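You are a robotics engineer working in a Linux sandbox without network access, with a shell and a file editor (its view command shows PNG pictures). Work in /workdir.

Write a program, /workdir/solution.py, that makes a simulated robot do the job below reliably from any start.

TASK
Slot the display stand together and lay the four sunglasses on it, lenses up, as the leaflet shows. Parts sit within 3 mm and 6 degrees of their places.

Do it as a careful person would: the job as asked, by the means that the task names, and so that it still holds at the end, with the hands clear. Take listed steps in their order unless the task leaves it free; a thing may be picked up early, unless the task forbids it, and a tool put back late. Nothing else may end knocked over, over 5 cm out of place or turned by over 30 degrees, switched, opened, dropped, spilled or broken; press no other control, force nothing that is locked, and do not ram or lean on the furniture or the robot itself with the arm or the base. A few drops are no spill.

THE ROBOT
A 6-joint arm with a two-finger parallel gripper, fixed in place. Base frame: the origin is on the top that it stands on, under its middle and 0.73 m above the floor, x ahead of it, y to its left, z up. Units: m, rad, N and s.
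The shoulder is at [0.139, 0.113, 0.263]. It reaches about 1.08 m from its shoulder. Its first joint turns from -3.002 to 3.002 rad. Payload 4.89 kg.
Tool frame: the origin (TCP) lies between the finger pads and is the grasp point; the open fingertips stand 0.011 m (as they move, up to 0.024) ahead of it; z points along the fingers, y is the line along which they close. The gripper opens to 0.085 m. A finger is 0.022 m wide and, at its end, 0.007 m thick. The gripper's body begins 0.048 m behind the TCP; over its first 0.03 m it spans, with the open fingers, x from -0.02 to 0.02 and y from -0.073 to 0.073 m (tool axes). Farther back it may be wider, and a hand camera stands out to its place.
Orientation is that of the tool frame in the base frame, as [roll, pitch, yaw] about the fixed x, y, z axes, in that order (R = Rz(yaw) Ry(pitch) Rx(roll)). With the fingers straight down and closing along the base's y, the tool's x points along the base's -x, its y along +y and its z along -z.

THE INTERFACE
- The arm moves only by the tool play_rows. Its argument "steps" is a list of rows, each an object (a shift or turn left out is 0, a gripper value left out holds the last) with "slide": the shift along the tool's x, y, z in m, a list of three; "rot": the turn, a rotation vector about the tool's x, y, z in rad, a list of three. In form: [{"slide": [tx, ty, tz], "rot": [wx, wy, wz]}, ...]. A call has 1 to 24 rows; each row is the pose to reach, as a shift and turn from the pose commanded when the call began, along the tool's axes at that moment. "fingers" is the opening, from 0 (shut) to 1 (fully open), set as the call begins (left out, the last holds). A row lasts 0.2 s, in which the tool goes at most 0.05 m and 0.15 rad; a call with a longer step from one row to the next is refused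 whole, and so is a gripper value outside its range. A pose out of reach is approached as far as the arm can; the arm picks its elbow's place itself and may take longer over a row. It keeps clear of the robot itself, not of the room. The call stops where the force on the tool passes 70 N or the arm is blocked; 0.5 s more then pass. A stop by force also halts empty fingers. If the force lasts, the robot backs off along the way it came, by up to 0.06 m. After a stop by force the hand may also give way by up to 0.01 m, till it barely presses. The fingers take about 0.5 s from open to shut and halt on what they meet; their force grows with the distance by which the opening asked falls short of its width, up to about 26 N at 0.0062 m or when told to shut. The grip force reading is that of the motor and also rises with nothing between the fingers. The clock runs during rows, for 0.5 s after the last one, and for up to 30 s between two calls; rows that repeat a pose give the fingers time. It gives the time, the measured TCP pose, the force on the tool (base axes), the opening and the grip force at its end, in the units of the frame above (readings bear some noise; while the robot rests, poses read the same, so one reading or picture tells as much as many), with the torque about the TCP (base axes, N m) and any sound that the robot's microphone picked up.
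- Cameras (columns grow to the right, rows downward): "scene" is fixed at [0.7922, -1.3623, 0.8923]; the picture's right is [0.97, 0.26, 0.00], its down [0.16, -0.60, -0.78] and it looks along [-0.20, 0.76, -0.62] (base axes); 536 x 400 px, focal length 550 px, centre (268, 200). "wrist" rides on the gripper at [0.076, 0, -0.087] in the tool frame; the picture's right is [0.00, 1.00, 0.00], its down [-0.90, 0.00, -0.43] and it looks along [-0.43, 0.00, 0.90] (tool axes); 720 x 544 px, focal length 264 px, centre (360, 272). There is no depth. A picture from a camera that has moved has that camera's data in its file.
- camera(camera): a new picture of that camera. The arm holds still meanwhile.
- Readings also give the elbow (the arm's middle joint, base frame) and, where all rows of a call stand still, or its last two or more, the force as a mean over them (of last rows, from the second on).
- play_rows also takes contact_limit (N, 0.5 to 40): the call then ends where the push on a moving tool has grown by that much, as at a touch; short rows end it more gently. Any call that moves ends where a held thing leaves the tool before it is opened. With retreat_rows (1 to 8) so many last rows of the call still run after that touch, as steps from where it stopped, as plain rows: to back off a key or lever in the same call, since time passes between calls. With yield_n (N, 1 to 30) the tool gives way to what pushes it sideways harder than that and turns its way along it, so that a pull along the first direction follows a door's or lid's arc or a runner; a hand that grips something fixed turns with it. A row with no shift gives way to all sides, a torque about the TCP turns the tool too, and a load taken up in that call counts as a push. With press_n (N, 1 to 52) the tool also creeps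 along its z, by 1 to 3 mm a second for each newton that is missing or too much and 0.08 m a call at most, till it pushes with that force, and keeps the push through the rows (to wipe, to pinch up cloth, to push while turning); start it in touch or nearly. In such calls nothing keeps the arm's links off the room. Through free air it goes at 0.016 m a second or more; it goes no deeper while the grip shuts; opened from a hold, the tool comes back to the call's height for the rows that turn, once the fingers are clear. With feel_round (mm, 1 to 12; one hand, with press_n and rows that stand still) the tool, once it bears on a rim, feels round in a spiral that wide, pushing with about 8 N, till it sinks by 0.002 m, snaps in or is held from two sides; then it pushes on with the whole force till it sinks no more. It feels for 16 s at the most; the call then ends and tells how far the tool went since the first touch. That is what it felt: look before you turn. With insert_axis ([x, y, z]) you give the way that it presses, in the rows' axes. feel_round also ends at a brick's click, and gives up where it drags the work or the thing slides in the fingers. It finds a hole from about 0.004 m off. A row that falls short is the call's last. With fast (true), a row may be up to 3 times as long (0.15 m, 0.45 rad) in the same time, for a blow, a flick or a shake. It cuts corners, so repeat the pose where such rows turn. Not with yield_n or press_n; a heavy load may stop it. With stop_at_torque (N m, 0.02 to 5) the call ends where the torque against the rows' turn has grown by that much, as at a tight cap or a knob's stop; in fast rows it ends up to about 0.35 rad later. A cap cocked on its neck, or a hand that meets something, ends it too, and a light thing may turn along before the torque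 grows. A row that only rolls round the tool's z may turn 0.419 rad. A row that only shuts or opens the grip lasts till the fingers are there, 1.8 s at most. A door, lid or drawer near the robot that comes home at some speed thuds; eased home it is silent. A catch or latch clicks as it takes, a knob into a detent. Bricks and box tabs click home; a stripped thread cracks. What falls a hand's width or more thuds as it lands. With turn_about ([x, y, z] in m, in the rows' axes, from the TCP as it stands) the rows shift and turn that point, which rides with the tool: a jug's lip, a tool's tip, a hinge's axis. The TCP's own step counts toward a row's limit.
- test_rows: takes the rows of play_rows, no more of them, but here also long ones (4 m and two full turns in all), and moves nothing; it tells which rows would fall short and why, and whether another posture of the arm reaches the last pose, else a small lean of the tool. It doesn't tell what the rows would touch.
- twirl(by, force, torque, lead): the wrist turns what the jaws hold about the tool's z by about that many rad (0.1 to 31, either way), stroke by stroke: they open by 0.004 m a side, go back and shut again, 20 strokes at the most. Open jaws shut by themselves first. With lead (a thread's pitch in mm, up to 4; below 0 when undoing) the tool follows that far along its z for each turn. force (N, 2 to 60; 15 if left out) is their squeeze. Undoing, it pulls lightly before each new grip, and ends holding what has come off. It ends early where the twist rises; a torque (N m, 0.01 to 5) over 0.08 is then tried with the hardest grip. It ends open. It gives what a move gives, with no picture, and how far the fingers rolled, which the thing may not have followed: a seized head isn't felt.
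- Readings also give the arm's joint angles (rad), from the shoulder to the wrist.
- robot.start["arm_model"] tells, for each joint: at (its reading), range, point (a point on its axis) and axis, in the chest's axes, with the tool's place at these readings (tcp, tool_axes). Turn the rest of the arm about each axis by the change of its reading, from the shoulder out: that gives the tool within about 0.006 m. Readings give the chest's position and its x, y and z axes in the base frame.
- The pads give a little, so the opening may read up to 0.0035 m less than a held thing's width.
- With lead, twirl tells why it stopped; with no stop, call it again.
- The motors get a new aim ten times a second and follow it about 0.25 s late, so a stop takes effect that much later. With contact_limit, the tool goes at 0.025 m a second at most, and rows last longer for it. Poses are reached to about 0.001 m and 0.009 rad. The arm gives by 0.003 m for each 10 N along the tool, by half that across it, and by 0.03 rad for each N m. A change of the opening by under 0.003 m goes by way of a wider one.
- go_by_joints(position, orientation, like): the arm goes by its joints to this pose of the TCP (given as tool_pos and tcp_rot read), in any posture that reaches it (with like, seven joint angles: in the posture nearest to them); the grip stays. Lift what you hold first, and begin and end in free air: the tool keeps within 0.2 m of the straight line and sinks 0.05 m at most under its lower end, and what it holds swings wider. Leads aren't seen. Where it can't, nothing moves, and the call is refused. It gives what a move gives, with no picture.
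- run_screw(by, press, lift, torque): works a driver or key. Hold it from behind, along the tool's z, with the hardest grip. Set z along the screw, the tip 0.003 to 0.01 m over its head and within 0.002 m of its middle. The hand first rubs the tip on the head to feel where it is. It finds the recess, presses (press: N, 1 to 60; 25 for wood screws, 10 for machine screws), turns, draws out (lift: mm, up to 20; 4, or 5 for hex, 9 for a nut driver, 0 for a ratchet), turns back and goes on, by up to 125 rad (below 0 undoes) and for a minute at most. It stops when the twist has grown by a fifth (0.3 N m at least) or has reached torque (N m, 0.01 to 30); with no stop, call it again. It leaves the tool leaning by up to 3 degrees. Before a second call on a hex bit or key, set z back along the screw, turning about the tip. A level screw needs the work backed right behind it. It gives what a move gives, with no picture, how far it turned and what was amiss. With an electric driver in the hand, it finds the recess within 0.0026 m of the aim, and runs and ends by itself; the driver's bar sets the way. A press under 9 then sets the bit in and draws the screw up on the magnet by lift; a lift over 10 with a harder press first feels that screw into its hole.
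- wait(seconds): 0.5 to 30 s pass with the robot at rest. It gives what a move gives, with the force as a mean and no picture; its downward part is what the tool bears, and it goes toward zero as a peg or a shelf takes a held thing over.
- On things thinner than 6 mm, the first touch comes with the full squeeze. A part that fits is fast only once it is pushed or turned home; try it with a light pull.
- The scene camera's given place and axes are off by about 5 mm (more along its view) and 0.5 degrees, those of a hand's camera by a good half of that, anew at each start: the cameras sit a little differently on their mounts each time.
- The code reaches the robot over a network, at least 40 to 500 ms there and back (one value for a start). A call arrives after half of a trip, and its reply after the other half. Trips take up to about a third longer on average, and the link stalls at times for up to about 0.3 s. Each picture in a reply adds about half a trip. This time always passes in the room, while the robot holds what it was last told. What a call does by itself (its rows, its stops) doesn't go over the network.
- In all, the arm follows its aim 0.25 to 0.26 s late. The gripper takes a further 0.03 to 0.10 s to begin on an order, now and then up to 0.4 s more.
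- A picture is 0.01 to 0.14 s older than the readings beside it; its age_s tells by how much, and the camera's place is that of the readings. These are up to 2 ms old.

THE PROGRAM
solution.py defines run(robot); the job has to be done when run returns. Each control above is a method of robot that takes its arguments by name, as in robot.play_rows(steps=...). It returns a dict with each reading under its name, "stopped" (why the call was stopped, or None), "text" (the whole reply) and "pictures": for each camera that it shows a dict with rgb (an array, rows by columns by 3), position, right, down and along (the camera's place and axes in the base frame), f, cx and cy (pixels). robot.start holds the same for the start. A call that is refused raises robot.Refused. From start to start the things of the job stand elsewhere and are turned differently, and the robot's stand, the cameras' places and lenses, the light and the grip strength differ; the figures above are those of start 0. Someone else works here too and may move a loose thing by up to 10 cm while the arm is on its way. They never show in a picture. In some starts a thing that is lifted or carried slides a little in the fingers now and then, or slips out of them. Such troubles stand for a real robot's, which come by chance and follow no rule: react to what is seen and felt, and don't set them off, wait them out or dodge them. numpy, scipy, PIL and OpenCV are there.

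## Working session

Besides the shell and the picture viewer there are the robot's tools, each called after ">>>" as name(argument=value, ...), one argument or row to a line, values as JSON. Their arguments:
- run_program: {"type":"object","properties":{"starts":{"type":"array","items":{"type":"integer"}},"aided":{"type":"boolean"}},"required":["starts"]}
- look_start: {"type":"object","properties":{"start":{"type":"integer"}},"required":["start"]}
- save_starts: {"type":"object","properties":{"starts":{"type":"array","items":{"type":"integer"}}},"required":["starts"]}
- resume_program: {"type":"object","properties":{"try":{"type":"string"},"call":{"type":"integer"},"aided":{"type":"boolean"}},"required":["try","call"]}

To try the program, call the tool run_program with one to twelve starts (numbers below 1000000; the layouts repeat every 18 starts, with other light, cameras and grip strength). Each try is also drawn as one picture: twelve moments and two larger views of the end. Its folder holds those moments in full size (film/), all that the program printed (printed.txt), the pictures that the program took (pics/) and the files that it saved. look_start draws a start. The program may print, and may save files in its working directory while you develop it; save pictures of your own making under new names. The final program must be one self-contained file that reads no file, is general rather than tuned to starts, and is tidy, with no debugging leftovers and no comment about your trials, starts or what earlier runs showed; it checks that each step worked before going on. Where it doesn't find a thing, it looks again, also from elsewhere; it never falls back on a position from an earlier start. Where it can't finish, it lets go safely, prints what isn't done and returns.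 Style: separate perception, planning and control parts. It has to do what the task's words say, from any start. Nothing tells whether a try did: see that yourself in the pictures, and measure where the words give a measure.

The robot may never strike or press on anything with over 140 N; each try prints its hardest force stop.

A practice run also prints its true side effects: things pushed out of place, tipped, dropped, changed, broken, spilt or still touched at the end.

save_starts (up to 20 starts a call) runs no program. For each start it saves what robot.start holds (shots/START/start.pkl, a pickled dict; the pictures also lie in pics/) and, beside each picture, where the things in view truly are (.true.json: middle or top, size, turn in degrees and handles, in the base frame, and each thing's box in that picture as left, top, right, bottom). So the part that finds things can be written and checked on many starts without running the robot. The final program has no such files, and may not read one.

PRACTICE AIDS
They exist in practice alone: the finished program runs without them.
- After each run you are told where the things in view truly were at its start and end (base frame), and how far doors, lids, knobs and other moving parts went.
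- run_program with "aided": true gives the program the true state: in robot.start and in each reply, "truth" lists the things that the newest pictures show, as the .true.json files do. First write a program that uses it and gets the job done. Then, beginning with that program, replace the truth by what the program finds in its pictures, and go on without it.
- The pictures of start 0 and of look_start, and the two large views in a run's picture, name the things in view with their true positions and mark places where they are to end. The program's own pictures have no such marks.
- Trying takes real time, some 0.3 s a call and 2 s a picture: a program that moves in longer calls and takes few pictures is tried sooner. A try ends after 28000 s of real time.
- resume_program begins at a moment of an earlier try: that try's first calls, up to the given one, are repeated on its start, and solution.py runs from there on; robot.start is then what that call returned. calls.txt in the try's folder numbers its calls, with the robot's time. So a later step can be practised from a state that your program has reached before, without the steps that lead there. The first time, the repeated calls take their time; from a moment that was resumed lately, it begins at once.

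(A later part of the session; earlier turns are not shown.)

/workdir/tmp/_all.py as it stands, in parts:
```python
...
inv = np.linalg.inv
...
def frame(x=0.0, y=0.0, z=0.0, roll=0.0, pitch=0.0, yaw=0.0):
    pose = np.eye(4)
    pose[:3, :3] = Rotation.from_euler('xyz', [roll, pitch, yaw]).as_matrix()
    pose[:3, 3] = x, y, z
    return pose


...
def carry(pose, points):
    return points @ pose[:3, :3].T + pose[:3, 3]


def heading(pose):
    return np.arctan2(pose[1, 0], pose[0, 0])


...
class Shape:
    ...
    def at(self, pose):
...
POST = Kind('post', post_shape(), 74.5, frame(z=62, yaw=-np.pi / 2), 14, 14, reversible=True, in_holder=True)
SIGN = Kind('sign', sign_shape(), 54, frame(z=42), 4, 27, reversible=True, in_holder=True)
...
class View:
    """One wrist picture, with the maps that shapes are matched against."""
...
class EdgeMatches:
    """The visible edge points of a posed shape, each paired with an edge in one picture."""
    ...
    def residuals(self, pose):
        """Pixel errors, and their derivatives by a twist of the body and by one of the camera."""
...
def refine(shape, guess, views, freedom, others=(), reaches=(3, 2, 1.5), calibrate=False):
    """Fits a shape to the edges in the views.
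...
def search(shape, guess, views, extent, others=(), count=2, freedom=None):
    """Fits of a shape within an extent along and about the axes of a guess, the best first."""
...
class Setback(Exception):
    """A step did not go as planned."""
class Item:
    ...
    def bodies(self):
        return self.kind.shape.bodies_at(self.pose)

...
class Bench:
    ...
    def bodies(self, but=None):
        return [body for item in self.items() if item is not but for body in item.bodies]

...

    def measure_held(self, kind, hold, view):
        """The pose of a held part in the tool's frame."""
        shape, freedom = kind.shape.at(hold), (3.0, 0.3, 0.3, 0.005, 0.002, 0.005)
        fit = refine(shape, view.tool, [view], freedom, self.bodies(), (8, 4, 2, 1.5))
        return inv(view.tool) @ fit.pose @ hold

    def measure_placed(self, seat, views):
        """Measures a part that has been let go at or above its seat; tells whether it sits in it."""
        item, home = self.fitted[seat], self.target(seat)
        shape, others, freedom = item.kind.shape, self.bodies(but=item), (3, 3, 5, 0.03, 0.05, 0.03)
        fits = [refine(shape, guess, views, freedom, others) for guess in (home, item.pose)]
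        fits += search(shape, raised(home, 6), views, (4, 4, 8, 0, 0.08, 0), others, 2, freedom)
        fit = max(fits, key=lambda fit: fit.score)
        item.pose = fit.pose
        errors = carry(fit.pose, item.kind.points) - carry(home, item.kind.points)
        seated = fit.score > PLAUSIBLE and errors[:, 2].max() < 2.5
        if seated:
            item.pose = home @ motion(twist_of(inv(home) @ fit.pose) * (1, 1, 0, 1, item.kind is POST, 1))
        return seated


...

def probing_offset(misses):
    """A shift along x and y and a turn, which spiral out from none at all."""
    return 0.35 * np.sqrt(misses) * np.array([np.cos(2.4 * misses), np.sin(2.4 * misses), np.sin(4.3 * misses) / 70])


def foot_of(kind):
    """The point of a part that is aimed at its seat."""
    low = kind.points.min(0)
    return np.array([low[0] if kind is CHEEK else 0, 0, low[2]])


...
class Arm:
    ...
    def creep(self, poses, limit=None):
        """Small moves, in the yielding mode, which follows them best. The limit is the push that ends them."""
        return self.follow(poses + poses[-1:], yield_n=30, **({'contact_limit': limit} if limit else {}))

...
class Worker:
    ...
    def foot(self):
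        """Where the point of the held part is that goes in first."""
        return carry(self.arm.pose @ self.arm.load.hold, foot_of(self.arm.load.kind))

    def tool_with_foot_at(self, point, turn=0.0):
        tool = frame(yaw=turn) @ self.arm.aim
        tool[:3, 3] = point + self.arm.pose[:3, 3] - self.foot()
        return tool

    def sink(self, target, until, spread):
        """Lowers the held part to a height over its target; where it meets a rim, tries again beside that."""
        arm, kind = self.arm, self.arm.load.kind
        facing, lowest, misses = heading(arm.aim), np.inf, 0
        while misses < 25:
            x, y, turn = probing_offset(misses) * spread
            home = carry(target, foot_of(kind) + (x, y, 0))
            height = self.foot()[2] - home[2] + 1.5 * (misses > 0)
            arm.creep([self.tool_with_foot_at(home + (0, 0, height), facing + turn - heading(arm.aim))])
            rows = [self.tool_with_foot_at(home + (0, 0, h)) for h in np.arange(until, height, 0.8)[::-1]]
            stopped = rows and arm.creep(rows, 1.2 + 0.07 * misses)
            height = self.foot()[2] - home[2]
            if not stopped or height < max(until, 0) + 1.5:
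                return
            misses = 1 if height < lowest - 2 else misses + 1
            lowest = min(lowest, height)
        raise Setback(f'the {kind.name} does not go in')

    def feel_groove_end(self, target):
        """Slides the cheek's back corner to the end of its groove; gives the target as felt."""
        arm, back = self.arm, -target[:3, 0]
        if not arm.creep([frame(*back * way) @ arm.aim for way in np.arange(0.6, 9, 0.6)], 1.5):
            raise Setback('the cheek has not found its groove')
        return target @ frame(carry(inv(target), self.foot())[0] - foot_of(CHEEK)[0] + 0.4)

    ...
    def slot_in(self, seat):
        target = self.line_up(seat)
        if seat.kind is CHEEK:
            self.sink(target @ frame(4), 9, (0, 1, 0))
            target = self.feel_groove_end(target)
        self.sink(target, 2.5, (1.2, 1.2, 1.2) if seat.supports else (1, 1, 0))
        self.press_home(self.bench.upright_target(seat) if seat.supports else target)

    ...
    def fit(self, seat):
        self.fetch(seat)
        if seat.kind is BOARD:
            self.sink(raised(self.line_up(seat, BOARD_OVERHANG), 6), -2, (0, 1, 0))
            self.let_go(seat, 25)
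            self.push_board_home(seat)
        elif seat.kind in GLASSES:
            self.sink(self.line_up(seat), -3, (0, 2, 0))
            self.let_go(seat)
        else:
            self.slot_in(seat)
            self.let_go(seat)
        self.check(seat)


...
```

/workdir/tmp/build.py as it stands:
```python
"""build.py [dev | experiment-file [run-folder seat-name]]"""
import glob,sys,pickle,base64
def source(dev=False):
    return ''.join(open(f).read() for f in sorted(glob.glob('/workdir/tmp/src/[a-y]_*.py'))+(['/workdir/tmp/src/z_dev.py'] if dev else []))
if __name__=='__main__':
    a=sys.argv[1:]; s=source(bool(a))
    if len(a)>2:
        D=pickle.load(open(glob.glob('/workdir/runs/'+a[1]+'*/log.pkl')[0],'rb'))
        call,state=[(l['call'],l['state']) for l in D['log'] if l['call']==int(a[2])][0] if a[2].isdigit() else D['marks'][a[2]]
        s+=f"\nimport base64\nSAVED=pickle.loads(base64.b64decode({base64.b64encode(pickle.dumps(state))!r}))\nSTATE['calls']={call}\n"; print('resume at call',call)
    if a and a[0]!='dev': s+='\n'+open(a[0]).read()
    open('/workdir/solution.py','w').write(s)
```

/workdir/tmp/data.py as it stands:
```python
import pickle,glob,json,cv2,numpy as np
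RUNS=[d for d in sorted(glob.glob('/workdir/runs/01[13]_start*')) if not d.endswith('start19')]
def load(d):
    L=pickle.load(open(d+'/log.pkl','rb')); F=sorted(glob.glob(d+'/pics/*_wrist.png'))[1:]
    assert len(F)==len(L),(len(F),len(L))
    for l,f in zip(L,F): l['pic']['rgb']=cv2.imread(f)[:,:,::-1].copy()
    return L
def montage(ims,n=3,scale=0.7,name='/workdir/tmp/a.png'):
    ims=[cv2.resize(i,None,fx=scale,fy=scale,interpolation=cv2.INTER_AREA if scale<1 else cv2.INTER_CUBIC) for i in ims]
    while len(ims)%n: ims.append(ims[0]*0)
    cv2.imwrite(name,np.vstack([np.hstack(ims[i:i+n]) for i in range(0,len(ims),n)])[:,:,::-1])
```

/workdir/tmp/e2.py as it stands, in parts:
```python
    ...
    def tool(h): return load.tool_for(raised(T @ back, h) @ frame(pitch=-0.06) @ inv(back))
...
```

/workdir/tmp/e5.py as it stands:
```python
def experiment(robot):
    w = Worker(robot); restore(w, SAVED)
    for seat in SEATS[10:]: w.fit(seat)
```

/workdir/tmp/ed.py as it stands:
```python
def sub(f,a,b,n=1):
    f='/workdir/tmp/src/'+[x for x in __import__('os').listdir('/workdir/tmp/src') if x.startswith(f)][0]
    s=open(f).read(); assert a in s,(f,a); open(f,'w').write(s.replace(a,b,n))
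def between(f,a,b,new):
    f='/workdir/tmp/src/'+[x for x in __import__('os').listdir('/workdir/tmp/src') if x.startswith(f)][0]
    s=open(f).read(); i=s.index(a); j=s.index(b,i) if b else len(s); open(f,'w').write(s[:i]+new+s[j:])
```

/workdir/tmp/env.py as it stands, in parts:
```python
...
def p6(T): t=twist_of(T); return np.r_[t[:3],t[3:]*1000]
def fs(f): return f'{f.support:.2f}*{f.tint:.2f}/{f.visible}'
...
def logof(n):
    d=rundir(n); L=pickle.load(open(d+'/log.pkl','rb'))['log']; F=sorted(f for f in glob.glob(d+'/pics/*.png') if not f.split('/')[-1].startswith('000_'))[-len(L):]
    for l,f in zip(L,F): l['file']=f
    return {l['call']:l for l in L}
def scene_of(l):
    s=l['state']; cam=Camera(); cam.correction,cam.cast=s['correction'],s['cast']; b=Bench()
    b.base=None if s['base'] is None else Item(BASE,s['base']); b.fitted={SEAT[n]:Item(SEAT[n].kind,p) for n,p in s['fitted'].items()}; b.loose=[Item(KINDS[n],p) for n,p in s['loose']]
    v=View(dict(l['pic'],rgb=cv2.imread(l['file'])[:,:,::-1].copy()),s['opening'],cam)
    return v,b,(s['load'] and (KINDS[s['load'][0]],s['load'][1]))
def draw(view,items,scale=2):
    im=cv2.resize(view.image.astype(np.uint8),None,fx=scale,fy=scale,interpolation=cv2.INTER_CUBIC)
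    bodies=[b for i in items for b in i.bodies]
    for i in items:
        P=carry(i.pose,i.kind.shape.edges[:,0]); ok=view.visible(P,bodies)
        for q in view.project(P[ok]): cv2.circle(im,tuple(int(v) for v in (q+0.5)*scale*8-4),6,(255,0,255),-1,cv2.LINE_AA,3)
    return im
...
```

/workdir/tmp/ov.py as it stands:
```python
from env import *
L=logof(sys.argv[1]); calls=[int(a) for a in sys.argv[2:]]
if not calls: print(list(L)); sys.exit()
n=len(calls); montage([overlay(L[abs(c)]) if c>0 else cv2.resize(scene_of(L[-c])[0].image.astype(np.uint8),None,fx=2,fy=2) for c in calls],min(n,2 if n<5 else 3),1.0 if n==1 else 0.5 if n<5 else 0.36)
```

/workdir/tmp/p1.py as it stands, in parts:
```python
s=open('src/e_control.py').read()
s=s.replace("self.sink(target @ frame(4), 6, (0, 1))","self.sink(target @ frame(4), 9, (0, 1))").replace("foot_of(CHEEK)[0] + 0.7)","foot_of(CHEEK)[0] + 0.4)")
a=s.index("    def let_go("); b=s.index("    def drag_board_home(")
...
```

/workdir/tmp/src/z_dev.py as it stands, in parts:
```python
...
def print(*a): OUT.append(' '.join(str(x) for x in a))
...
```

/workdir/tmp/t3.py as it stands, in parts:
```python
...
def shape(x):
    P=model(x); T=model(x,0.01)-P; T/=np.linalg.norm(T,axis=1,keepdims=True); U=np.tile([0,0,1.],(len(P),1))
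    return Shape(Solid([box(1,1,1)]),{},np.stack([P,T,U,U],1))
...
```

>>> resume_program(
  try="022_start36",
  call=245,
)

```text
start 36: the program ran to its end; ended at 526 s after 52 calls; force stops 0; side effects: stand post0 is still touched; picture: runs/023_start36/film.png
truly, at the start (base frame, m): stand base middle [0.474, -0.379, 0.009], turned 88.0 degrees; stepped cheek middle [0.426, -0.081, 0.057], turned 83.0 degrees; forked post middle [0.598, -0.095, 0.075], turned 83.0 degrees; stepped cheek middle [0.43, -0.045, 0.057], turned 83.0 degrees; forked post middle [0.605, -0.039, 0.075], turned 83.0 degrees; mirror sign middle [0.453, -0.01, 0.054], turned 173.0 degrees; front rail middle [0.533, -0.707, 0.018], turned 180.0 degrees; shelf board middle [0.518, -0.61, 0.015], turned 177.0 degrees; white sunglasses middle [0.542, -0.157, 0.013], turned -176.0 degrees; front rail middle [0.361, -0.705, 0.018], turned 180.0 degrees; shelf board middle [0.333, -0.6, 0.015], turned 177.0 degrees; green sunglasses middle [0.335, -0.231, 0.013], turned 175.0 degrees; front rail middle [0.534, -0.671, 0.018], turned 180.0 degrees; shelf board middle [0.523, -0.531, 0.015], turned 177.0 degrees; purple sunglasses middle [0.495, -0.228, 0.013], turned 178.0 degrees; front rail middle [0.362, -0.669, 0.018], turned 180.0 degrees
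truly, at the end (base frame, m): stand base middle [0.474, -0.379, 0.009], turned 88.0 degrees; stepped cheek middle [0.486, -0.329, 0.057], turned 88.0 degrees; forked post middle [0.345, -0.3, 0.091], turned 88.0 degrees; stepped cheek middle [0.483, -0.429, 0.057], turned 88.0 degrees; forked post middle [0.605, -0.04, 0.075], turned 83.0 degrees; mirror sign middle [0.453, -0.01, 0.054], turned 173.0 degrees; front rail middle [0.542, -0.381, 0.06], turned 88.0 degrees; shelf board middle [0.45, -0.378, 0.085], turned 88.0 degrees; white sunglasses middle [0.542, -0.157, 0.013], turned -176.0 degrees; front rail middle [0.416, -0.377, 0.104], turned 88.0 degrees; shelf board middle [0.387, -0.375, 0.107], turned 88.0 degrees; green sunglasses middle [0.335, -0.231, 0.013], turned 175.0 degrees; front rail middle [0.605, -0.384, 0.038], turned 88.0 degrees; shelf board middle [0.576, -0.382, 0.041], turned 88.0 degrees; purple sunglasses middle [0.495, -0.228, 0.013], turned 178.0 degrees; front rail middle [0.479, -0.379, 0.082], turned 88.0 degrees
    peck 297 1 [ 1.2  1.7 14.  -1.9 -3.6  0.7] [1.  1.2 0.6]
end calls 297 clock 526.4 cpu 1
```

```bash
cd /workdir; cat runs/023*/trace.txt
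```

```text
hold [   -0.7     0.     61.1 -2220.9 -2220.9     1.2]
    refine 0.88*0.86/1191 [ 0.4 -0.2  0.  -0.  -0.   1.2]
    refine 0.95*0.99/312 [-0.   0.   0.  -0.  -0.   0.2]
    peck 249 1 [-1.2 -1.8 13.6 -1.9 -0.6  1.7] [-0.1  0.3  0.7]
    peck 251 1 [-0.2 -1.3 13.  -1.9 -0.6  1.7] [0.2 0.5 0. ]
    peck 253 1 [ 0.6 -1.3 13.2 -0.9 -0.6  1.7] [0.6 0.9 0. ]
    peck 255 1 [ 1.  -1.4 13.1 -1.9 -0.6  1.7] [ 0.3 -0.6  1. ]
    peck 257 1 [-0.5 -1.  13.2 -1.9 -0.6  1.7] [ 0.8 -0.3  2. ]
    peck 259 0 [ 0.3 -0.4 11.3 -1.9 -0.6  1.7] [-0.3  0.1 -0.1]
    peck 262 1 [ 0.9 -1.2 13.2 -1.9 -0.6  1.7] [-0.2  0.4  0.6]
    peck 264 1 [ 1.4 -0.3 13.4 -1.9 -0.6  1.7] [-0.1  0.4  0.8]
    peck 266 1 [-0.4  0.2 13.2 -1.9 -0.6  1.7] [ 0.3 -0.3  0.7]
    peck 268 0 [-0.  -0.1 10.5 -1.9 -0.6  1.7] [ 0.7  0.3 -0.2]
    peck 271 1 [ 0.8  0.2 13.  -1.9 -0.6  1.7] [ 0.3  0.2 -0.2]
    peck 273 1 [ 1.7 -0.4 13.9 -1.9 -0.6  1.7] [-0.1 -0.2  0.4]
    peck 275 1 [ 0.1  0.1 12.9 -1.9 -3.6  0.7] [-0.4 -0.1  0.9]
    peck 277 1 [-0.1  0.1 13.  -1.9 -3.6  0.7] [-0.1 -0.1 -0.6]
    peck 279 1 [ 0.7  0.3 13.1 -1.9 -3.6  0.7] [-0.3  0.   0.4]
    peck 281 1 [ 1.3  0.9 13.4 -1.9 -3.6  0.7] [-0.2 -0.1  0.7]
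    peck 283 1 [-0.2  0.3 13.  -3.9 -3.6  0.7] [ 0.1  0.  -0.1]
    peck 285 1 [ 0.1  0.2 13.2 -1.9 -3.6  0.7] [-0.7 -0.2  0.4]
    peck 287 1 [ 0.9  0.6 13.5 -1.9 -3.6  0.7] [-0.4  0.1 -1.1]
    peck 289 1 [ 1.6  0.8 13.9 -1.9 -1.6  0.7] [ 0.5 -0.2 -0.2]
    peck 291 1 [-0.7  2.  13.9 -1.9 -3.6  0.7] [-0.7 -0.7  0.5]
    peck 293 1 [ 0.1  2.1 13.8 -1.9 -3.6  0.7] [-0.4 -0.6  0.5]
    peck 295 1 [ 0.5  2.  14.  -1.9 -3.6  0.7] [0.  0.6 0. ]
    peck 297 1 [ 1.2  1.7 14.  -1.9 -3.6  0.7] [1.  1.2 0.6]
end calls 297 clock 526.4 cpu 1
```

```bash
cd /workdir/tmp; cat > t8.py <<'E'
from env import *
L=logof('022'); v,b,h=scene_of(L[245]); shape=h[0].shape.at(h[1])
for fr in ((3,.3,.3,.005,.002,.005),(3,.3,3,.005,.002,.005),(3,.3,3,.005,.03,.005)):
    for reaches in ((3,2,1.5),(8,4,2,1.5)):
        f=refine(shape,v.tool,[v],fr,b.bodies(),reaches)
        print(fr,reaches,fs(f),p6(inv(v.tool)@f.pose))
m=EdgeMatches(v,POST.shape,v.tool@h[1],b.bodies(),3); e=m.residuals(v.tool@h[1])[0]
for p,n,x,w in zip(m.points,m.normals,e,m.weights):
    if abs(n[1])>0.8: print(p,n,round(x,2),round(w,2))
im=(np.clip(v.image/90,0,1)**0.7*255).astype(np.uint8)
v2=View.__new__(View); v2.__dict__=dict(v.__dict__); v2.image=im
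o=draw(v2,[Item(POST,v.tool@h[1])],6); r=cv2.resize(im,None,fx=6,fy=6,interpolation=cv2.INTER_CUBIC)
montage([o[1250:2350,1900:2420],r[1250:2350,1900:2420]],2,0.9)
E
python3 t8.py
```

```text
(3, 0.3, 0.3, 0.005, 0.002, 0.005) (3, 2, 1.5) 0.79*0.75/108 [ 0.33 -0.06  0.03 -3.8   0.17  0.51]
(3, 0.3, 0.3, 0.005, 0.002, 0.005) (8, 4, 2, 1.5) 0.79*0.73/106 [-0.97 -0.07  0.03 -2.41 -0.13  0.32]
(3, 0.3, 3, 0.005, 0.002, 0.005) (3, 2, 1.5) 0.81*0.74/107 [-1.97 -0.1   2.14 -2.29 -0.05  0.3 ]
(3, 0.3, 3, 0.005, 0.002, 0.005) (8, 4, 2, 1.5) 0.74*0.74/106 [-1.9  -0.08  0.89 -2.09 -0.09  0.23]
(3, 0.3, 3, 0.005, 0.03, 0.005) (3, 2, 1.5) 0.89*0.74/107 [-1.76 -0.09  1.99 -2.89 13.97  0.34]
(3, 0.3, 3, 0.005, 0.03, 0.005) (8, 4, 2, 1.5) 0.78*0.74/108 [-0.4   0.01 -0.29 -5.7  32.44  0.73]
[-5.5 -7.  72.5] [-0. -1.] -0.86 1.0
[ 5.5 -7.  72.5] [-0. -1.] -0.69 1.0
[ -5.5   7.  -72.5] [-0. -1.] -0.68 0.44
[ -1.83   7.   -72.5 ] [-0. -1.] -1.1 0.91
[  1.83   7.   -72.5 ] [-0. -1.] -1.06 0.88
[  5.5   7.  -72.5] [-0. -1.] -0.88 0.78
[-0.9 -7.  54.5] [-0. -1.] -0.67 1.0
[ 0.9 -7.  54.5] [-0. -1.] -0.56 0.89
[-0.9  7.  54.5] [-0. -1.] 1.11 0.43
[ 0.9  7.  54.5] [-0. -1.] 1.13 0.5
```

View /workdir/tmp/a.png

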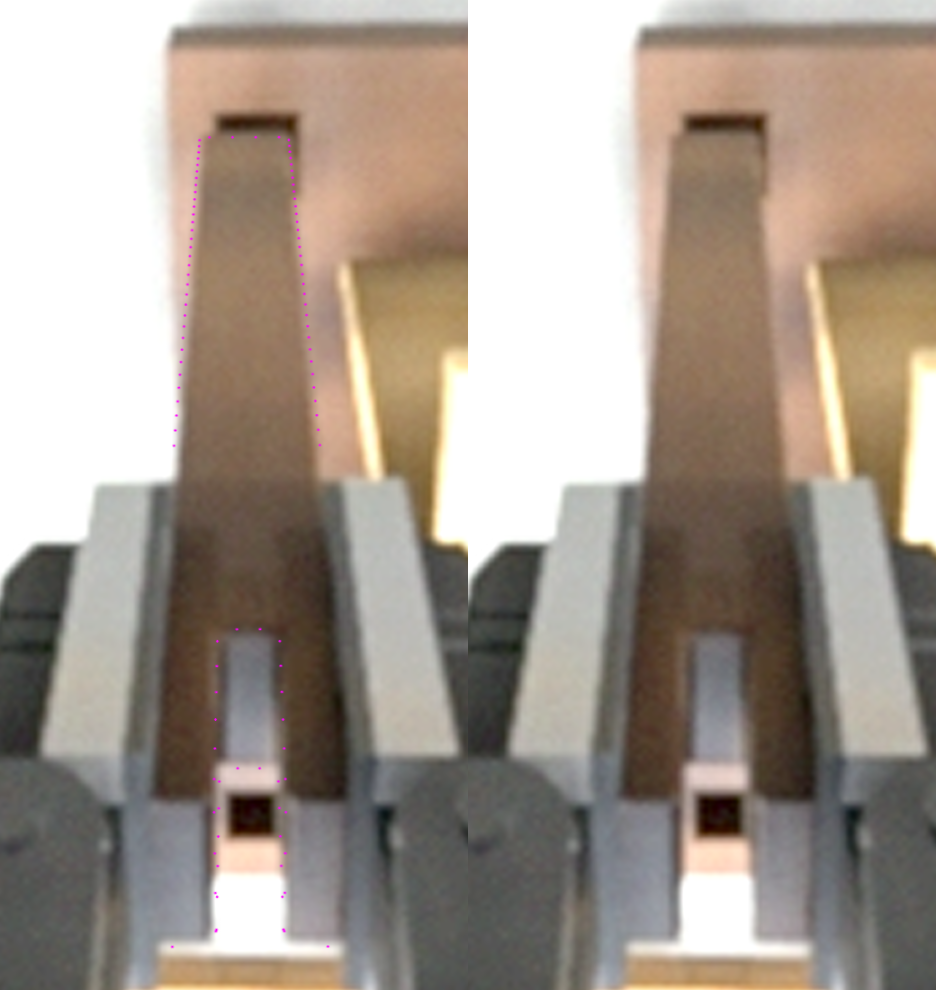

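```bash
cd /workdir/tmp; python3 - <<'E'
from ed import *
between('c','    def measure_held','    def measure_placed','''    def measure_held(self, kind, hold, view):
        """The pose of a held part in the tool's frame. A larger change has to fit clearly better to be believed."""
        shape, others, freedom = kind.shape.at(hold), self.bodies(), (3, 0.3, 0.3, 0.005, 0.002, 0.005)
        fits = [refine(shape, view.tool, [view], freedom, others, reaches) for reaches in ((3, 2, 1.5), (8, 4, 2, 1.5))]
        fits += search(shape, view.tool, [view], (8, 0, 8, 0, 0.15, 0), others, 2, (3, 0.3, 3, 0.005, 0.05, 0.005))
        best = np.argmax([fit.support - doubt for fit, doubt in zip(fits, (0, 0.05, 0.15, 0.15))])
        return inv(view.tool) @ fits[best].pose @ hold

''')
between('d','def probing_offset','def foot_of','''def next_probe(misses, axes):
    """The offset along the free axes at which a part is most likely to go in, given those at which it did not."""
    grid = np.array(list(itertools.product(np.linspace(-3, 3, 41), repeat=2))) * axes
    odds = np.exp(-0.5 * (grid ** 2).sum(1))
    for miss in misses:
        odds *= 1 - 0.8 * np.exp(-(((grid - miss * axes) / 0.5) ** 4).sum(1))
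    return grid[odds.argmax()]


''')
between('e','    def sink(','    def feel_groove_end','''    def sink(self, target, until, axes=(1, 1), wobble=0.0):
        """Lowers the held part to a height over its target; where it meets a rim, tries again beside that.

        A part that enters two slots is also turned a little from try to try, by about the wobble.
        """
        arm, kind = self.arm, self.arm.load.kind
        facing, lowest, misses = heading(arm.aim), np.inf, []
        while len(misses) < 30:
            count = len(misses)
            home = carry(target, foot_of(kind) + (*next_probe(misses, axes), 0))
            height = self.foot()[2] - home[2] + 1.5 * (count > 0)
            turn = facing + wobble * np.sqrt(count) * np.sin(4.3 * count) - heading(arm.aim)
            arm.creep([self.tool_with_foot_at(home + (0, 0, height), turn)])
            rows = [self.tool_with_foot_at(home + (0, 0, h)) for h in np.arange(until, height, 0.8)[::-1]]
            stopped = rows and arm.creep(rows, 3 if kind is POST else 1.2 + 0.06 * count)
            *offset, height = carry(inv(target), self.foot()) - foot_of(kind)
            if not stopped or height < max(until, 0) + 1.5:
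                return
            misses = [np.array(offset)] + misses * int(height > lowest - 2)
            lowest = min(lowest, height)
        raise Setback(f'the {kind.name} does not go in')

''')
sub('e','9, (0, 1, 0))','9, (0, 1))')
sub('e','self.sink(target, 2.5, (1.2, 1.2, 1.2) if seat.supports else (1, 1, 0))','self.sink(target, 2.5, wobble=0.006 if seat.supports else 0.0)')
sub('e','-2, (0, 1, 0))','-2, (0, 1))'); sub('e','-3, (0, 2, 0))','-3, (0, 1))')
E
python3 build.py e5.py 021 'first post'
```

```text
resume at call 234
```

>>> resume_program(
  try="021_start36",
  call=234,
  aided=true,
)

```text
start 36: the program ran to its end; ended at 693 s after 146 calls; force stops 0; side effects: none; picture: runs/024_start36/film.png
truly, at the start (base frame, m): stand base middle [0.474, -0.379, 0.009], turned 88.0 degrees; stepped cheek middle [0.426, -0.081, 0.057], turned 83.0 degrees; forked post middle [0.598, -0.095, 0.075], turned 83.0 degrees; stepped cheek middle [0.43, -0.045, 0.057], turned 83.0 degrees; forked post middle [0.605, -0.039, 0.075], turned 83.0 degrees; mirror sign middle [0.453, -0.01, 0.054], turned 173.0 degrees; front rail middle [0.533, -0.707, 0.018], turned 180.0 degrees; shelf board middle [0.518, -0.61, 0.015], turned 177.0 degrees; white sunglasses middle [0.542, -0.157, 0.013], turned -176.0 degrees; front rail middle [0.361, -0.705, 0.018], turned 180.0 degrees; shelf board middle [0.333, -0.6, 0.015], turned 177.0 degrees; green sunglasses middle [0.335, -0.231, 0.013], turned 175.0 degrees; front rail middle [0.534, -0.671, 0.018], turned 180.0 degrees; shelf board middle [0.523, -0.531, 0.015], turned 177.0 degrees; purple sunglasses middle [0.495, -0.228, 0.013], turned 178.0 degrees; front rail middle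 [0.362, -0.669, 0.018], turned 180.0 degrees
truly, at the end (base frame, m): stand base middle [0.472, -0.379, 0.009], turned 88.0 degrees; stepped cheek middle [0.483, -0.329, 0.057], turned 88.0 degrees; forked post middle [0.342, -0.301, 0.076], turned 88.0 degrees; stepped cheek middle [0.48, -0.429, 0.057], turned 88.0 degrees; forked post middle [0.336, -0.445, 0.076], turned 88.0 degrees; mirror sign middle [0.339, -0.374, 0.172], turned 88.0 degrees; front rail middle [0.54, -0.382, 0.06], turned 88.0 degrees; shelf board middle [0.448, -0.378, 0.085], turned 88.0 degrees; white sunglasses middle [0.574, -0.383, 0.057], turned 89.0 degrees; front rail middle [0.414, -0.376, 0.104], turned 89.0 degrees; shelf board middle [0.385, -0.375, 0.107], turned 88.0 degrees; green sunglasses middle [0.508, -0.381, 0.079], turned 87.0 degrees; front rail middle [0.603, -0.384, 0.038], turned 88.0 degrees; shelf board middle [0.574, -0.383, 0.041], turned 88.0 degrees; purple sunglasses middle [0.448, -0.377, 0.101], turned 88.0 degrees; front rail middle [0.477, -0.379, 0.082], turned 88.0 degrees
  placed yellow sunglasses True [-1.1  0.1 -0.  11.7 -0.  -8.4]
end calls 380 clock 692.9 cpu 12
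```

```bash
cd /workdir; cat runs/024*/trace.txt
```

```text
== first post call 234 clock None cpu 0
    search 0.75*0.96/164 0.62*0.83/164 0.48*0.81/165 [  -5.7    1.7   -0.1   -5.5    2.6 -926.9]
    fingers 0 14.1 [0.  1.  0.2]
    refine 0.83*0.78/108 [ 0.1 -0.   0.1 -5.5 -0.   0.8]
    refine 0.83*0.78/108 [ 0.2 -0.   0.1 -5.4 -0.   0.9]
    search 0.77*0.79/106 0.54*0.88/116 [-3.2 -0.  -1.3 -4.2 27.4  0.4]
    refine 0.87*0.86/1201 [ 0.6 -0.5  0.  -0.  -0.   0.8]
    refine 0.93*0.98/316 [-0.1 -0.   0.  -0.  -0.   0.1]
    peck 248 1 [-0.1  0.3 13.1 -0.9  0.1  1.3] [0.2 0.1 0.3]
    peck 250 0 [ 0.3  0.   2.6 -0.9  2.1  1.3] [-0.5 -0.4 -0.6]
    peck 251 1 [ 0.2 -0.3 -1.2 -0.9  2.1  1.3] [0.  0.5 1.3]
    fingers 24 24.1 [0.1 0.1 0. ]
    refine 0.88*0.91/1482 [-0.1  0.1  0.  -0.  -0.   0.1]
    refine 0.89*0.95/170 [ -0.7  -2.6  -6.6   2.3  -0.8 -19.5]
    refine 0.90*0.95/170 [ -1.2  -2.5  -5.7   3.   -2.8 -19.8]
    search 0.91*0.95/170 0.73*0.92/173 [ -0.9  -3.2 -13.4   0.1   0.2 -20.3]
  placed first post True [ -0.9  -3.2   0.    0.1   0.2 -20.3]
== second post call 256 clock 464.0 cpu 2
    search 0.89*0.91/165 0.53*0.95/168 0.58*0.87/164 [  -2.1   -0.6   -0.1   -6.1    2.  -697.2]
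    fingers 0 14.0 [ 0.1 -1.  -0.2]
    refine 0.90*0.70/108 [ 0.1 -0.   0.1 -1.6 -0.1  0. ]
    refine 0.90*0.70/108 [ 0.  -0.   0.1 -1.3 -0.1 -0.1]
    search 0.89*0.67/110 0.85*0.68/109 [-6.3 -0.1  6.1 -1.4 34.8  0.1]
    refine 0.74*0.95/943 [-0.2  0.2  0.  -0.  -0.   0.9]
    refine 0.89*0.98/94 [-0.1  0.   0.  -0.  -0.  -1. ]
    peck 269 1 [-0.3 -0.2 13.3  0.6 -3.2  2.1] [-0.7  0.7 -1. ]
    peck 271 1 [ 0.3  0.  12.7  0.6 -3.2  2.1] [ 0.4  1.4 -1.3]
    peck 273 1 [-0.6  0.2 13.5  0.6 -3.2  2.1] [-0.6  0.4  0.5]
    peck 275 0 [ 0.5  0.1  3.1  0.6 -3.2  2.1] [-0.5  0.9 -0.8]
    peck 276 1 [ 0.3  0.  -1.   0.6 -3.2  2.1] [-0.7  0.4  1.2]
    fingers 24 24.1 [-1.3  0.4 -0.1]
    refine 0.82*0.98/1156 [-0.1 -0.1  0.  -0.   0.  -0.2]
    refine 0.96*0.98/176 [ -0.3  -2.1  -4.9  -6.5   1.4 -16.4]
    refine 0.96*0.98/176 [ -0.5  -2.1  -4.   -6.    4.6 -17.9]
    search 0.96*0.98/176 0.96*0.98/175 [ -0.3  -2.1 -11.3  -4.7   1.3 -16.5]
  placed second post True [ -0.3  -2.1   0.   -6.5   1.4 -16.4]
== sign call 281 clock 506.6 cpu 4
    search 0.82*0.72/130 0.84*0.70/165 0.81*0.71/124 [ 2.6  0.6 -0.  -0.1 -0.  -3.4]
    fingers 0 4.2 [ 0.5 -0.7 -0.1]
    refine 0.83*0.85/44 [-0.  -0.2 -0.  -0.4  0.   1.6]
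    refine 0.83*0.85/44 [-0.  -0.2 -0.  -0.4  0.   1.6]
    search 0.89*0.81/46 0.82*0.82/48 [ 1.7 -0.2  4.3 -0.3 75.6  2.1]
    refine 0.89*0.93/1413 [ 0.2  0.1 -0.  -0.   0.  -0.5]
    refine 0.31*0.17/11 [-0.5  0.   0.   0.  -7.1  0.1]
    refine 1.00*0.50/18 [-0.2 -0.   0.   0.   0.6  0.8]
    peck 296 0 [  0.   -0.1   2.6  -1.1 -21.    1.1] [-0.3 -0.2 -1.2]
    peck 297 1 [-2.2  0.7  0.4  2.  -2.   1.1] [ 0.2 -0.4  1.5]
    fingers 14 14.0 [-0.2  0.2 -0.2]
    refine 0.81*0.88/1581 [-0.3  0.  -0.  -0.   0.  -0.5]
    refine 0.81*0.89/171 [-0.2 -1.4 -4.2  8.6 -9.3  0.8]
    refine 0.86*0.90/168 [-1.8 -0.4 -0.1 -4.5 -9.1  0.2]
    search 0.88*0.90/168 0.87*0.91/170 [ -4.2   0.4  -5.7  -2.3 -13.1   2.7]
  placed sign True [-1.8 -0.1 -0.  -2.3 -0.   7.9]
== white sunglasses call 303 clock 546.9 cpu 5
    search 0.97*0.90/118 0.60*0.77/118 0.54*0.79/118 [ 2.5 -0.8 -0.1 -2.8  0.  12.1]
    fingers 0 34.8 [0.2 0.9 0.2]
    refine 0.89*0.93/104 [ 0.  -0.5 -0.2  2.2 -0.1 -3.4]
    refine 0.90*0.93/104 [ 0.  -0.5 -0.2  2.3 -0.1 -3.9]
    search 0.93*0.93/104 0.72*0.76/101 [ 0.1 -0.5 -0.4  2.3 -2.9 -3.6]
    refine 0.76*0.80/750 [-0.  -0.2  0.   0.  -0.   1.7]
    peck 317 1 [ 0.3  0.3  8.4 -2.6 -0.  -0.9] [ 0.9  1.  -0.1]
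    peck 319 1 [ 0.2  0.1  1.  -3.8 -0.  -0.9] [1.6 0.3 0.6]
    fingers 40 40.2 [2.2 0.2 0.2]
    refine 0.72*0.77/905 [ -3.2   0.    0.   -0.   -0.  -10.2]
    refine 0.92*0.97/118 [-0.5  1.7  0.4 -9.6  3.7  7.9]
    refine 0.91*0.97/118 [ 0.4 -1.6 -0.6 -3.   2.5 -1.2]
    search 0.93*0.97/118 0.75*0.93/118 [-0.5  1.7 -5.6 -9.6  3.   7.9]
  placed white sunglasses True [-0.5  1.7  0.  -9.6  0.   7.9]
== green sunglasses call 323 clock 583.3 cpu 7
    search 0.98*0.83/118 0.69*0.80/118 0.59*0.84/118 [ 0.3 -0.1  0.1  5.3  0.1  1.2]
    fingers 0 34.2 [-0.4 -0.1  0.6]
    refine 0.86*0.81/106 [ 0.2 -0.1 -0.1  0.5  0.3  5.7]
    refine 0.84*0.81/106 [ 0.2 -0.1 -0.1  0.6  0.3  5.5]
    search 0.87*0.82/105 0.85*0.82/105 [ 0.2 -0.2  0.   0.   8.1  6.1]
    refine 0.66*0.81/1339 [-0.1 -0.1  0.   0.   0.  -0.5]
    peck 338 1 [ 0.2  0.4  0.7 -4.1  1.9  0.6] [-0.5  0.7  0.5]
    fingers 40 39.3 [ 1.7  0.  -0.4]
    refine 0.75*0.79/1190 [ 0.1  0.2  0.   0.   0.  -0.3]
    refine 0.93*0.91/118 [  0.4  -0.2   0.9  -5.2   5.5 -13.9]
    refine 0.95*0.91/118 [  0.   -0.4   0.2  -0.8   3.6 -14.4]
    search 0.95*0.90/118 0.94*0.91/118 [  0.4  -0.2  -5.1  -6.1   4.6 -13.6]
  placed green sunglasses True [  0.4  -0.1  -0.   -4.9   0.  -13.5]
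== purple sunglasses call 342 clock 620.7 cpu 8
    search 0.98*0.85/118 0.66*0.86/118 0.42*0.72/118 [-0.6 -0.4 -0.  -0.7  0.1  1.3]
    fingers 0 34.4 [ 0.6 -0.9  0.2]
    refine 0.95*0.81/101 [-0.  -0.3 -0.   0.9 -0.7  8.8]
    refine 0.95*0.81/101 [-0.  -0.3 -0.   0.9 -0.7  8.8]
    search 0.88*0.81/101 0.88*0.81/101 [  0.7  -0.   -2.1  -0.1 -34.4   4.7]
    refine 0.80*0.80/1062 [ 0.6 -0.4 -0.   0.   0.  -0.2]
    peck 356 1 [ 0.3 -0.  15.8  2.7  1.5 -4.8] [ 0.5 -0.2  0. ]
    peck 358 1 [-0.7  1.   0.3  2.7  1.5 -4.8] [-1.2 -0.5  1.2]
    fingers 40 40.1 [ 2.2 -1.2  0.8]
    refine 0.73*0.63/1430 [-0.6  0.4  0.   0.   0.  -0.9]
    refine 0.93*0.82/118 [-0.4  2.1  0.8  1.5  7.3 -9.1]
    refine 0.94*0.82/118 [-0.2  0.6  0.5  1.1  4.7 -5.2]
    search 0.95*0.82/118 0.87*0.80/118 [-0.4  2.2 -5.2  3.1  5.9 -8.7]
  placed purple sunglasses True [-0.4  2.2  0.   3.1  0.  -8.7]
== yellow sunglasses call 362 clock 656.6 cpu 10
    search 0.98*0.81/118 0.61*0.78/118 0.45*0.40/118 [ 0.2 -0.7  0.1 -5.5  0.3  1. ]
    fingers 0 33.7 [ 0.3 -0.7  0.7]
    refine 0.89*0.73/104 [-0.2 -0.  -0.1 -1.2 -0.1  3.5]
    refine 0.90*0.73/104 [-0.2 -0.  -0.  -1.3 -0.   3.3]
    search 0.89*0.73/104 0.89*0.73/104 [-0.2 -0.  -0.1 -1.3 -0.3  3.3]
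    refine 0.71*0.50/838 [ 0.1 -0.3  0.   0.  -0.  -2.6]
    peck 376 1 [-0.2 -0.1 -0.  -1.4 -2.4 -2.1] [0.5 0.4 0.6]
    fingers 40 39.3 [-1.   0.  -0.1]
    refine 0.72*0.68/1405 [ 0.9 -0.1  0.  -0.   0.  10.9]
    refine 0.94*0.76/118 [-1.1  0.2  0.1 12.7  6.  -7.9]
    refine 0.95*0.76/118 [ 0.3  1.1  0.1 13.1  8.5  4.6]
    search 0.94*0.76/118 0.83*0.70/118 [-1.1  0.2 -5.9 13.7  5.8 -8. ]
  placed yellow sunglasses True [-1.1  0.1 -0.  11.7 -0.  -8.4]
end calls 380 clock 692.9 cpu 12
```

View /workdir/runs/024_start36/film.png

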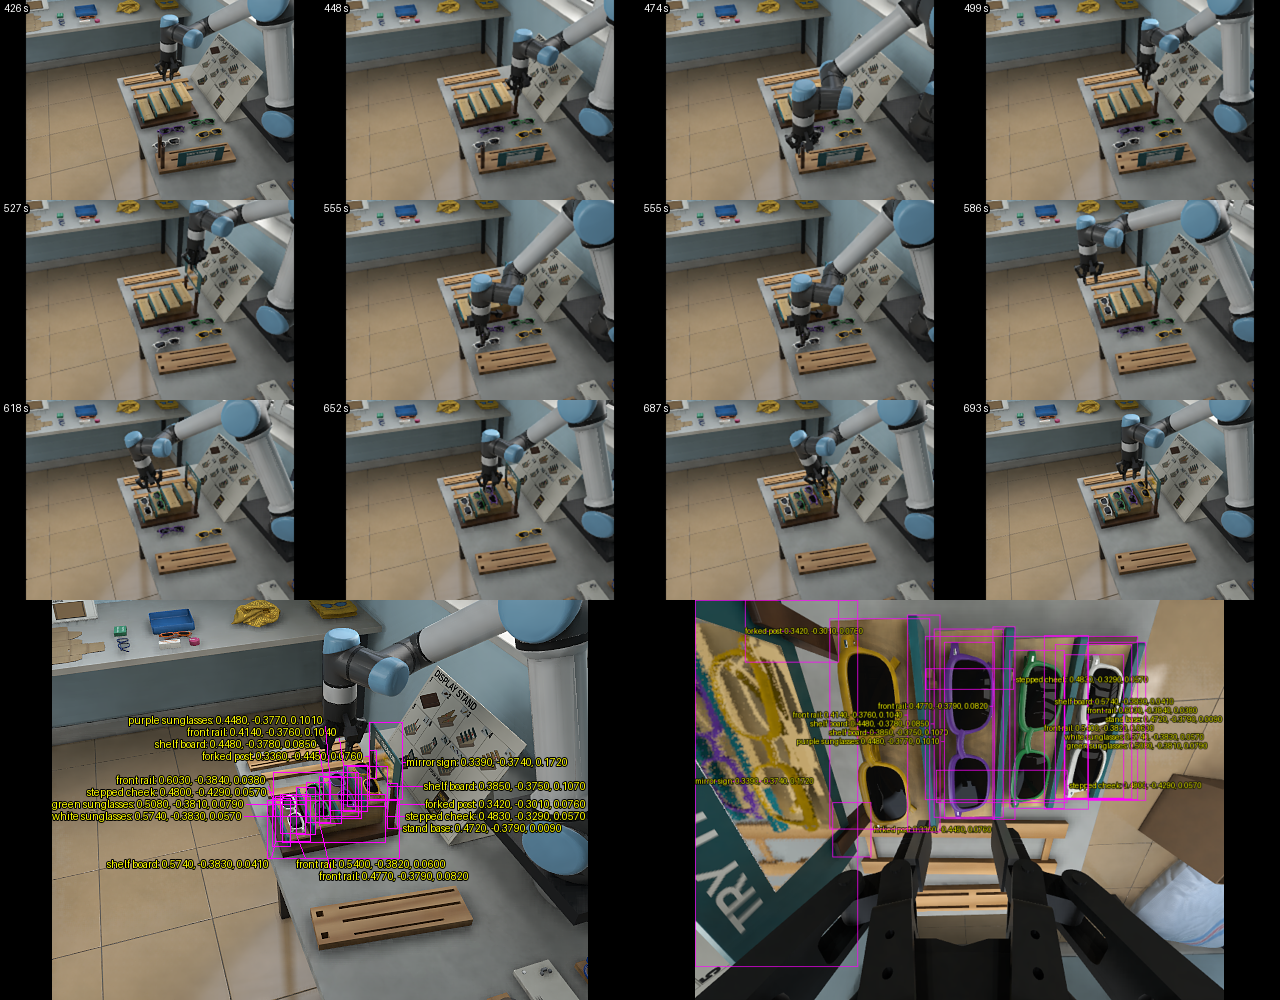

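```bash
cd /workdir; ls runs | tail -3
cd tmp; python3 ov.py 024
```

```text
022_start36
023_start36
024_start36
[237, 245, 256, 258, 266, 281, 284, 292, 303, 306, 314, 323, 327, 335, 342, 345, 353, 362, 365, 373, 380]
```

```bash
cd /workdir/tmp; python3 ov.py 024 284 292 303 256
```

```text
(no output)
```

View /workdir/tmp/a.png

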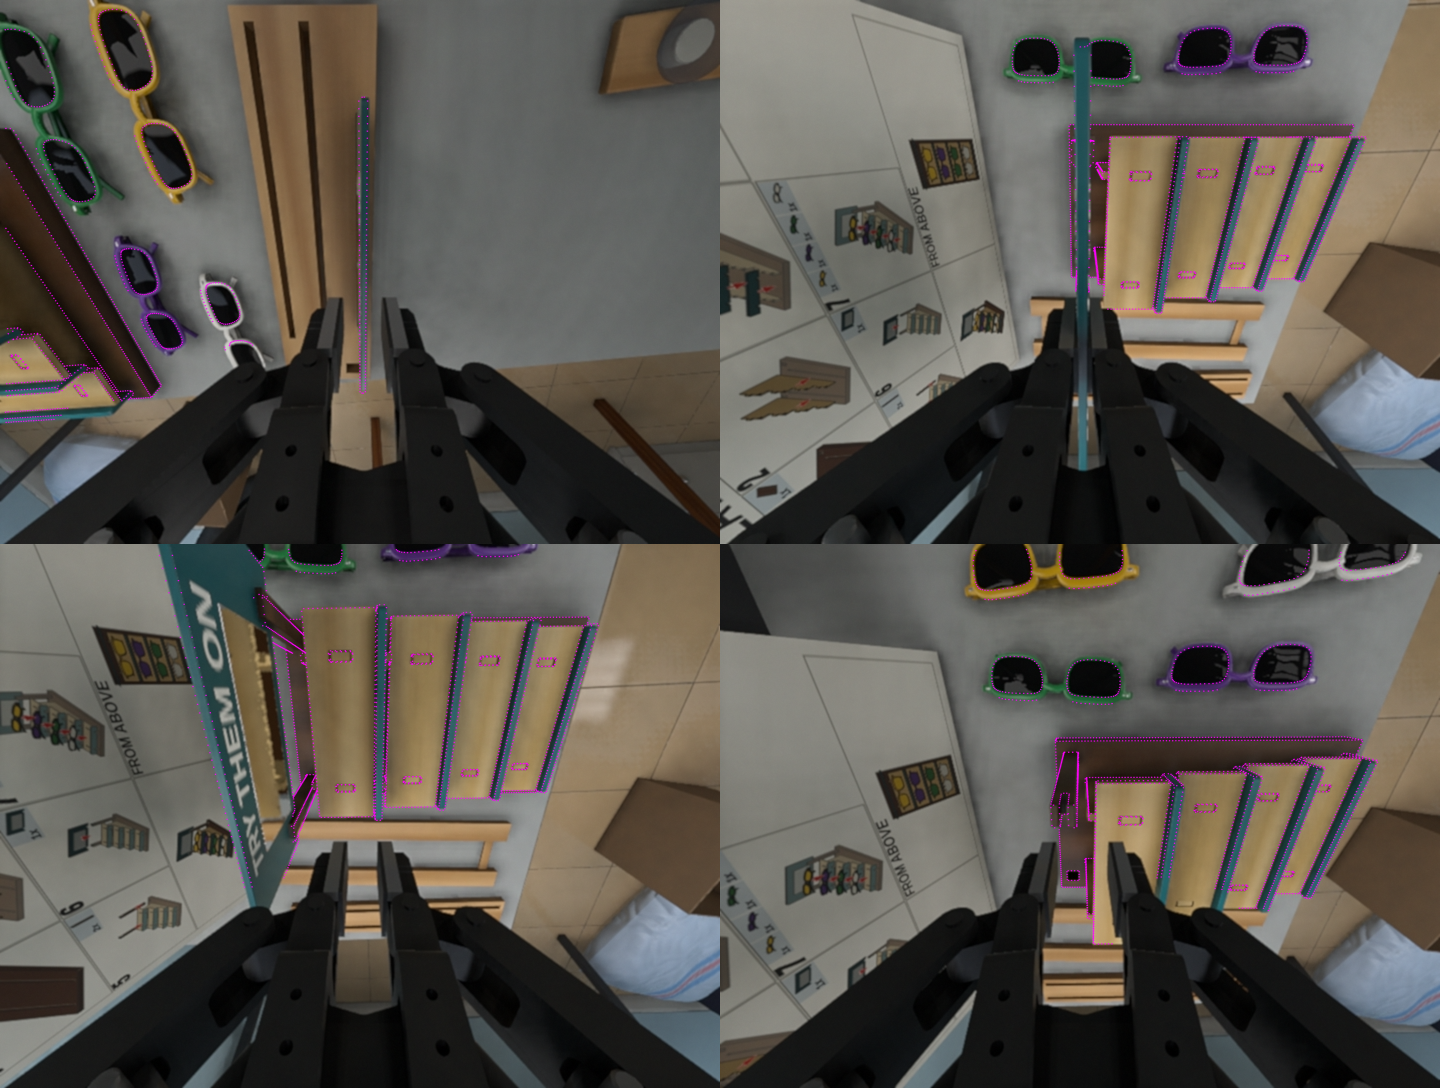

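```bash
cd /workdir/tmp; cat > t8.py <<'E'
from env import *
L=logof('024'); ims=[]
v,b,h=scene_of(L[292]); it=Item(SIGN,v.tool@h[1])
def crop(v,it,x,y,w=40,hh=50,s=10):
    o=draw(v,[it],s); r=cv2.resize(v.image.astype(np.uint8),None,fx=s,fy=s,interpolation=cv2.INTER_CUBIC)
    return [i[(y-hh//2)*s:(y+hh//2)*s,(x-w//2)*s:(x+w//2)*s] for i in (o,r)]
ims+=crop(v,it,362,45)
m=EdgeMatches(v,SIGN.shape,it.pose,b.bodies(),8); e=m.residuals(it.pose)[0]
for p,n,x,w in zip(m.points,m.normals,e,m.weights):
    if abs(n[1])>0.8: print(p,n,round(x,2),round(w,2))
v,b,_=scene_of(L[284]); it=[i for i in b.loose if i.kind is SIGN][0]
ims+=crop(v,it,362,105)
montage(ims,4,0.9)
E
python3 t8.py
```

```text
[-95.   -0.5  50. ] [-0.01 -1.  ] 0.07 0.2
[-95.    0.5  50. ] [-0.01 -1.  ] -6.61 0.33
```

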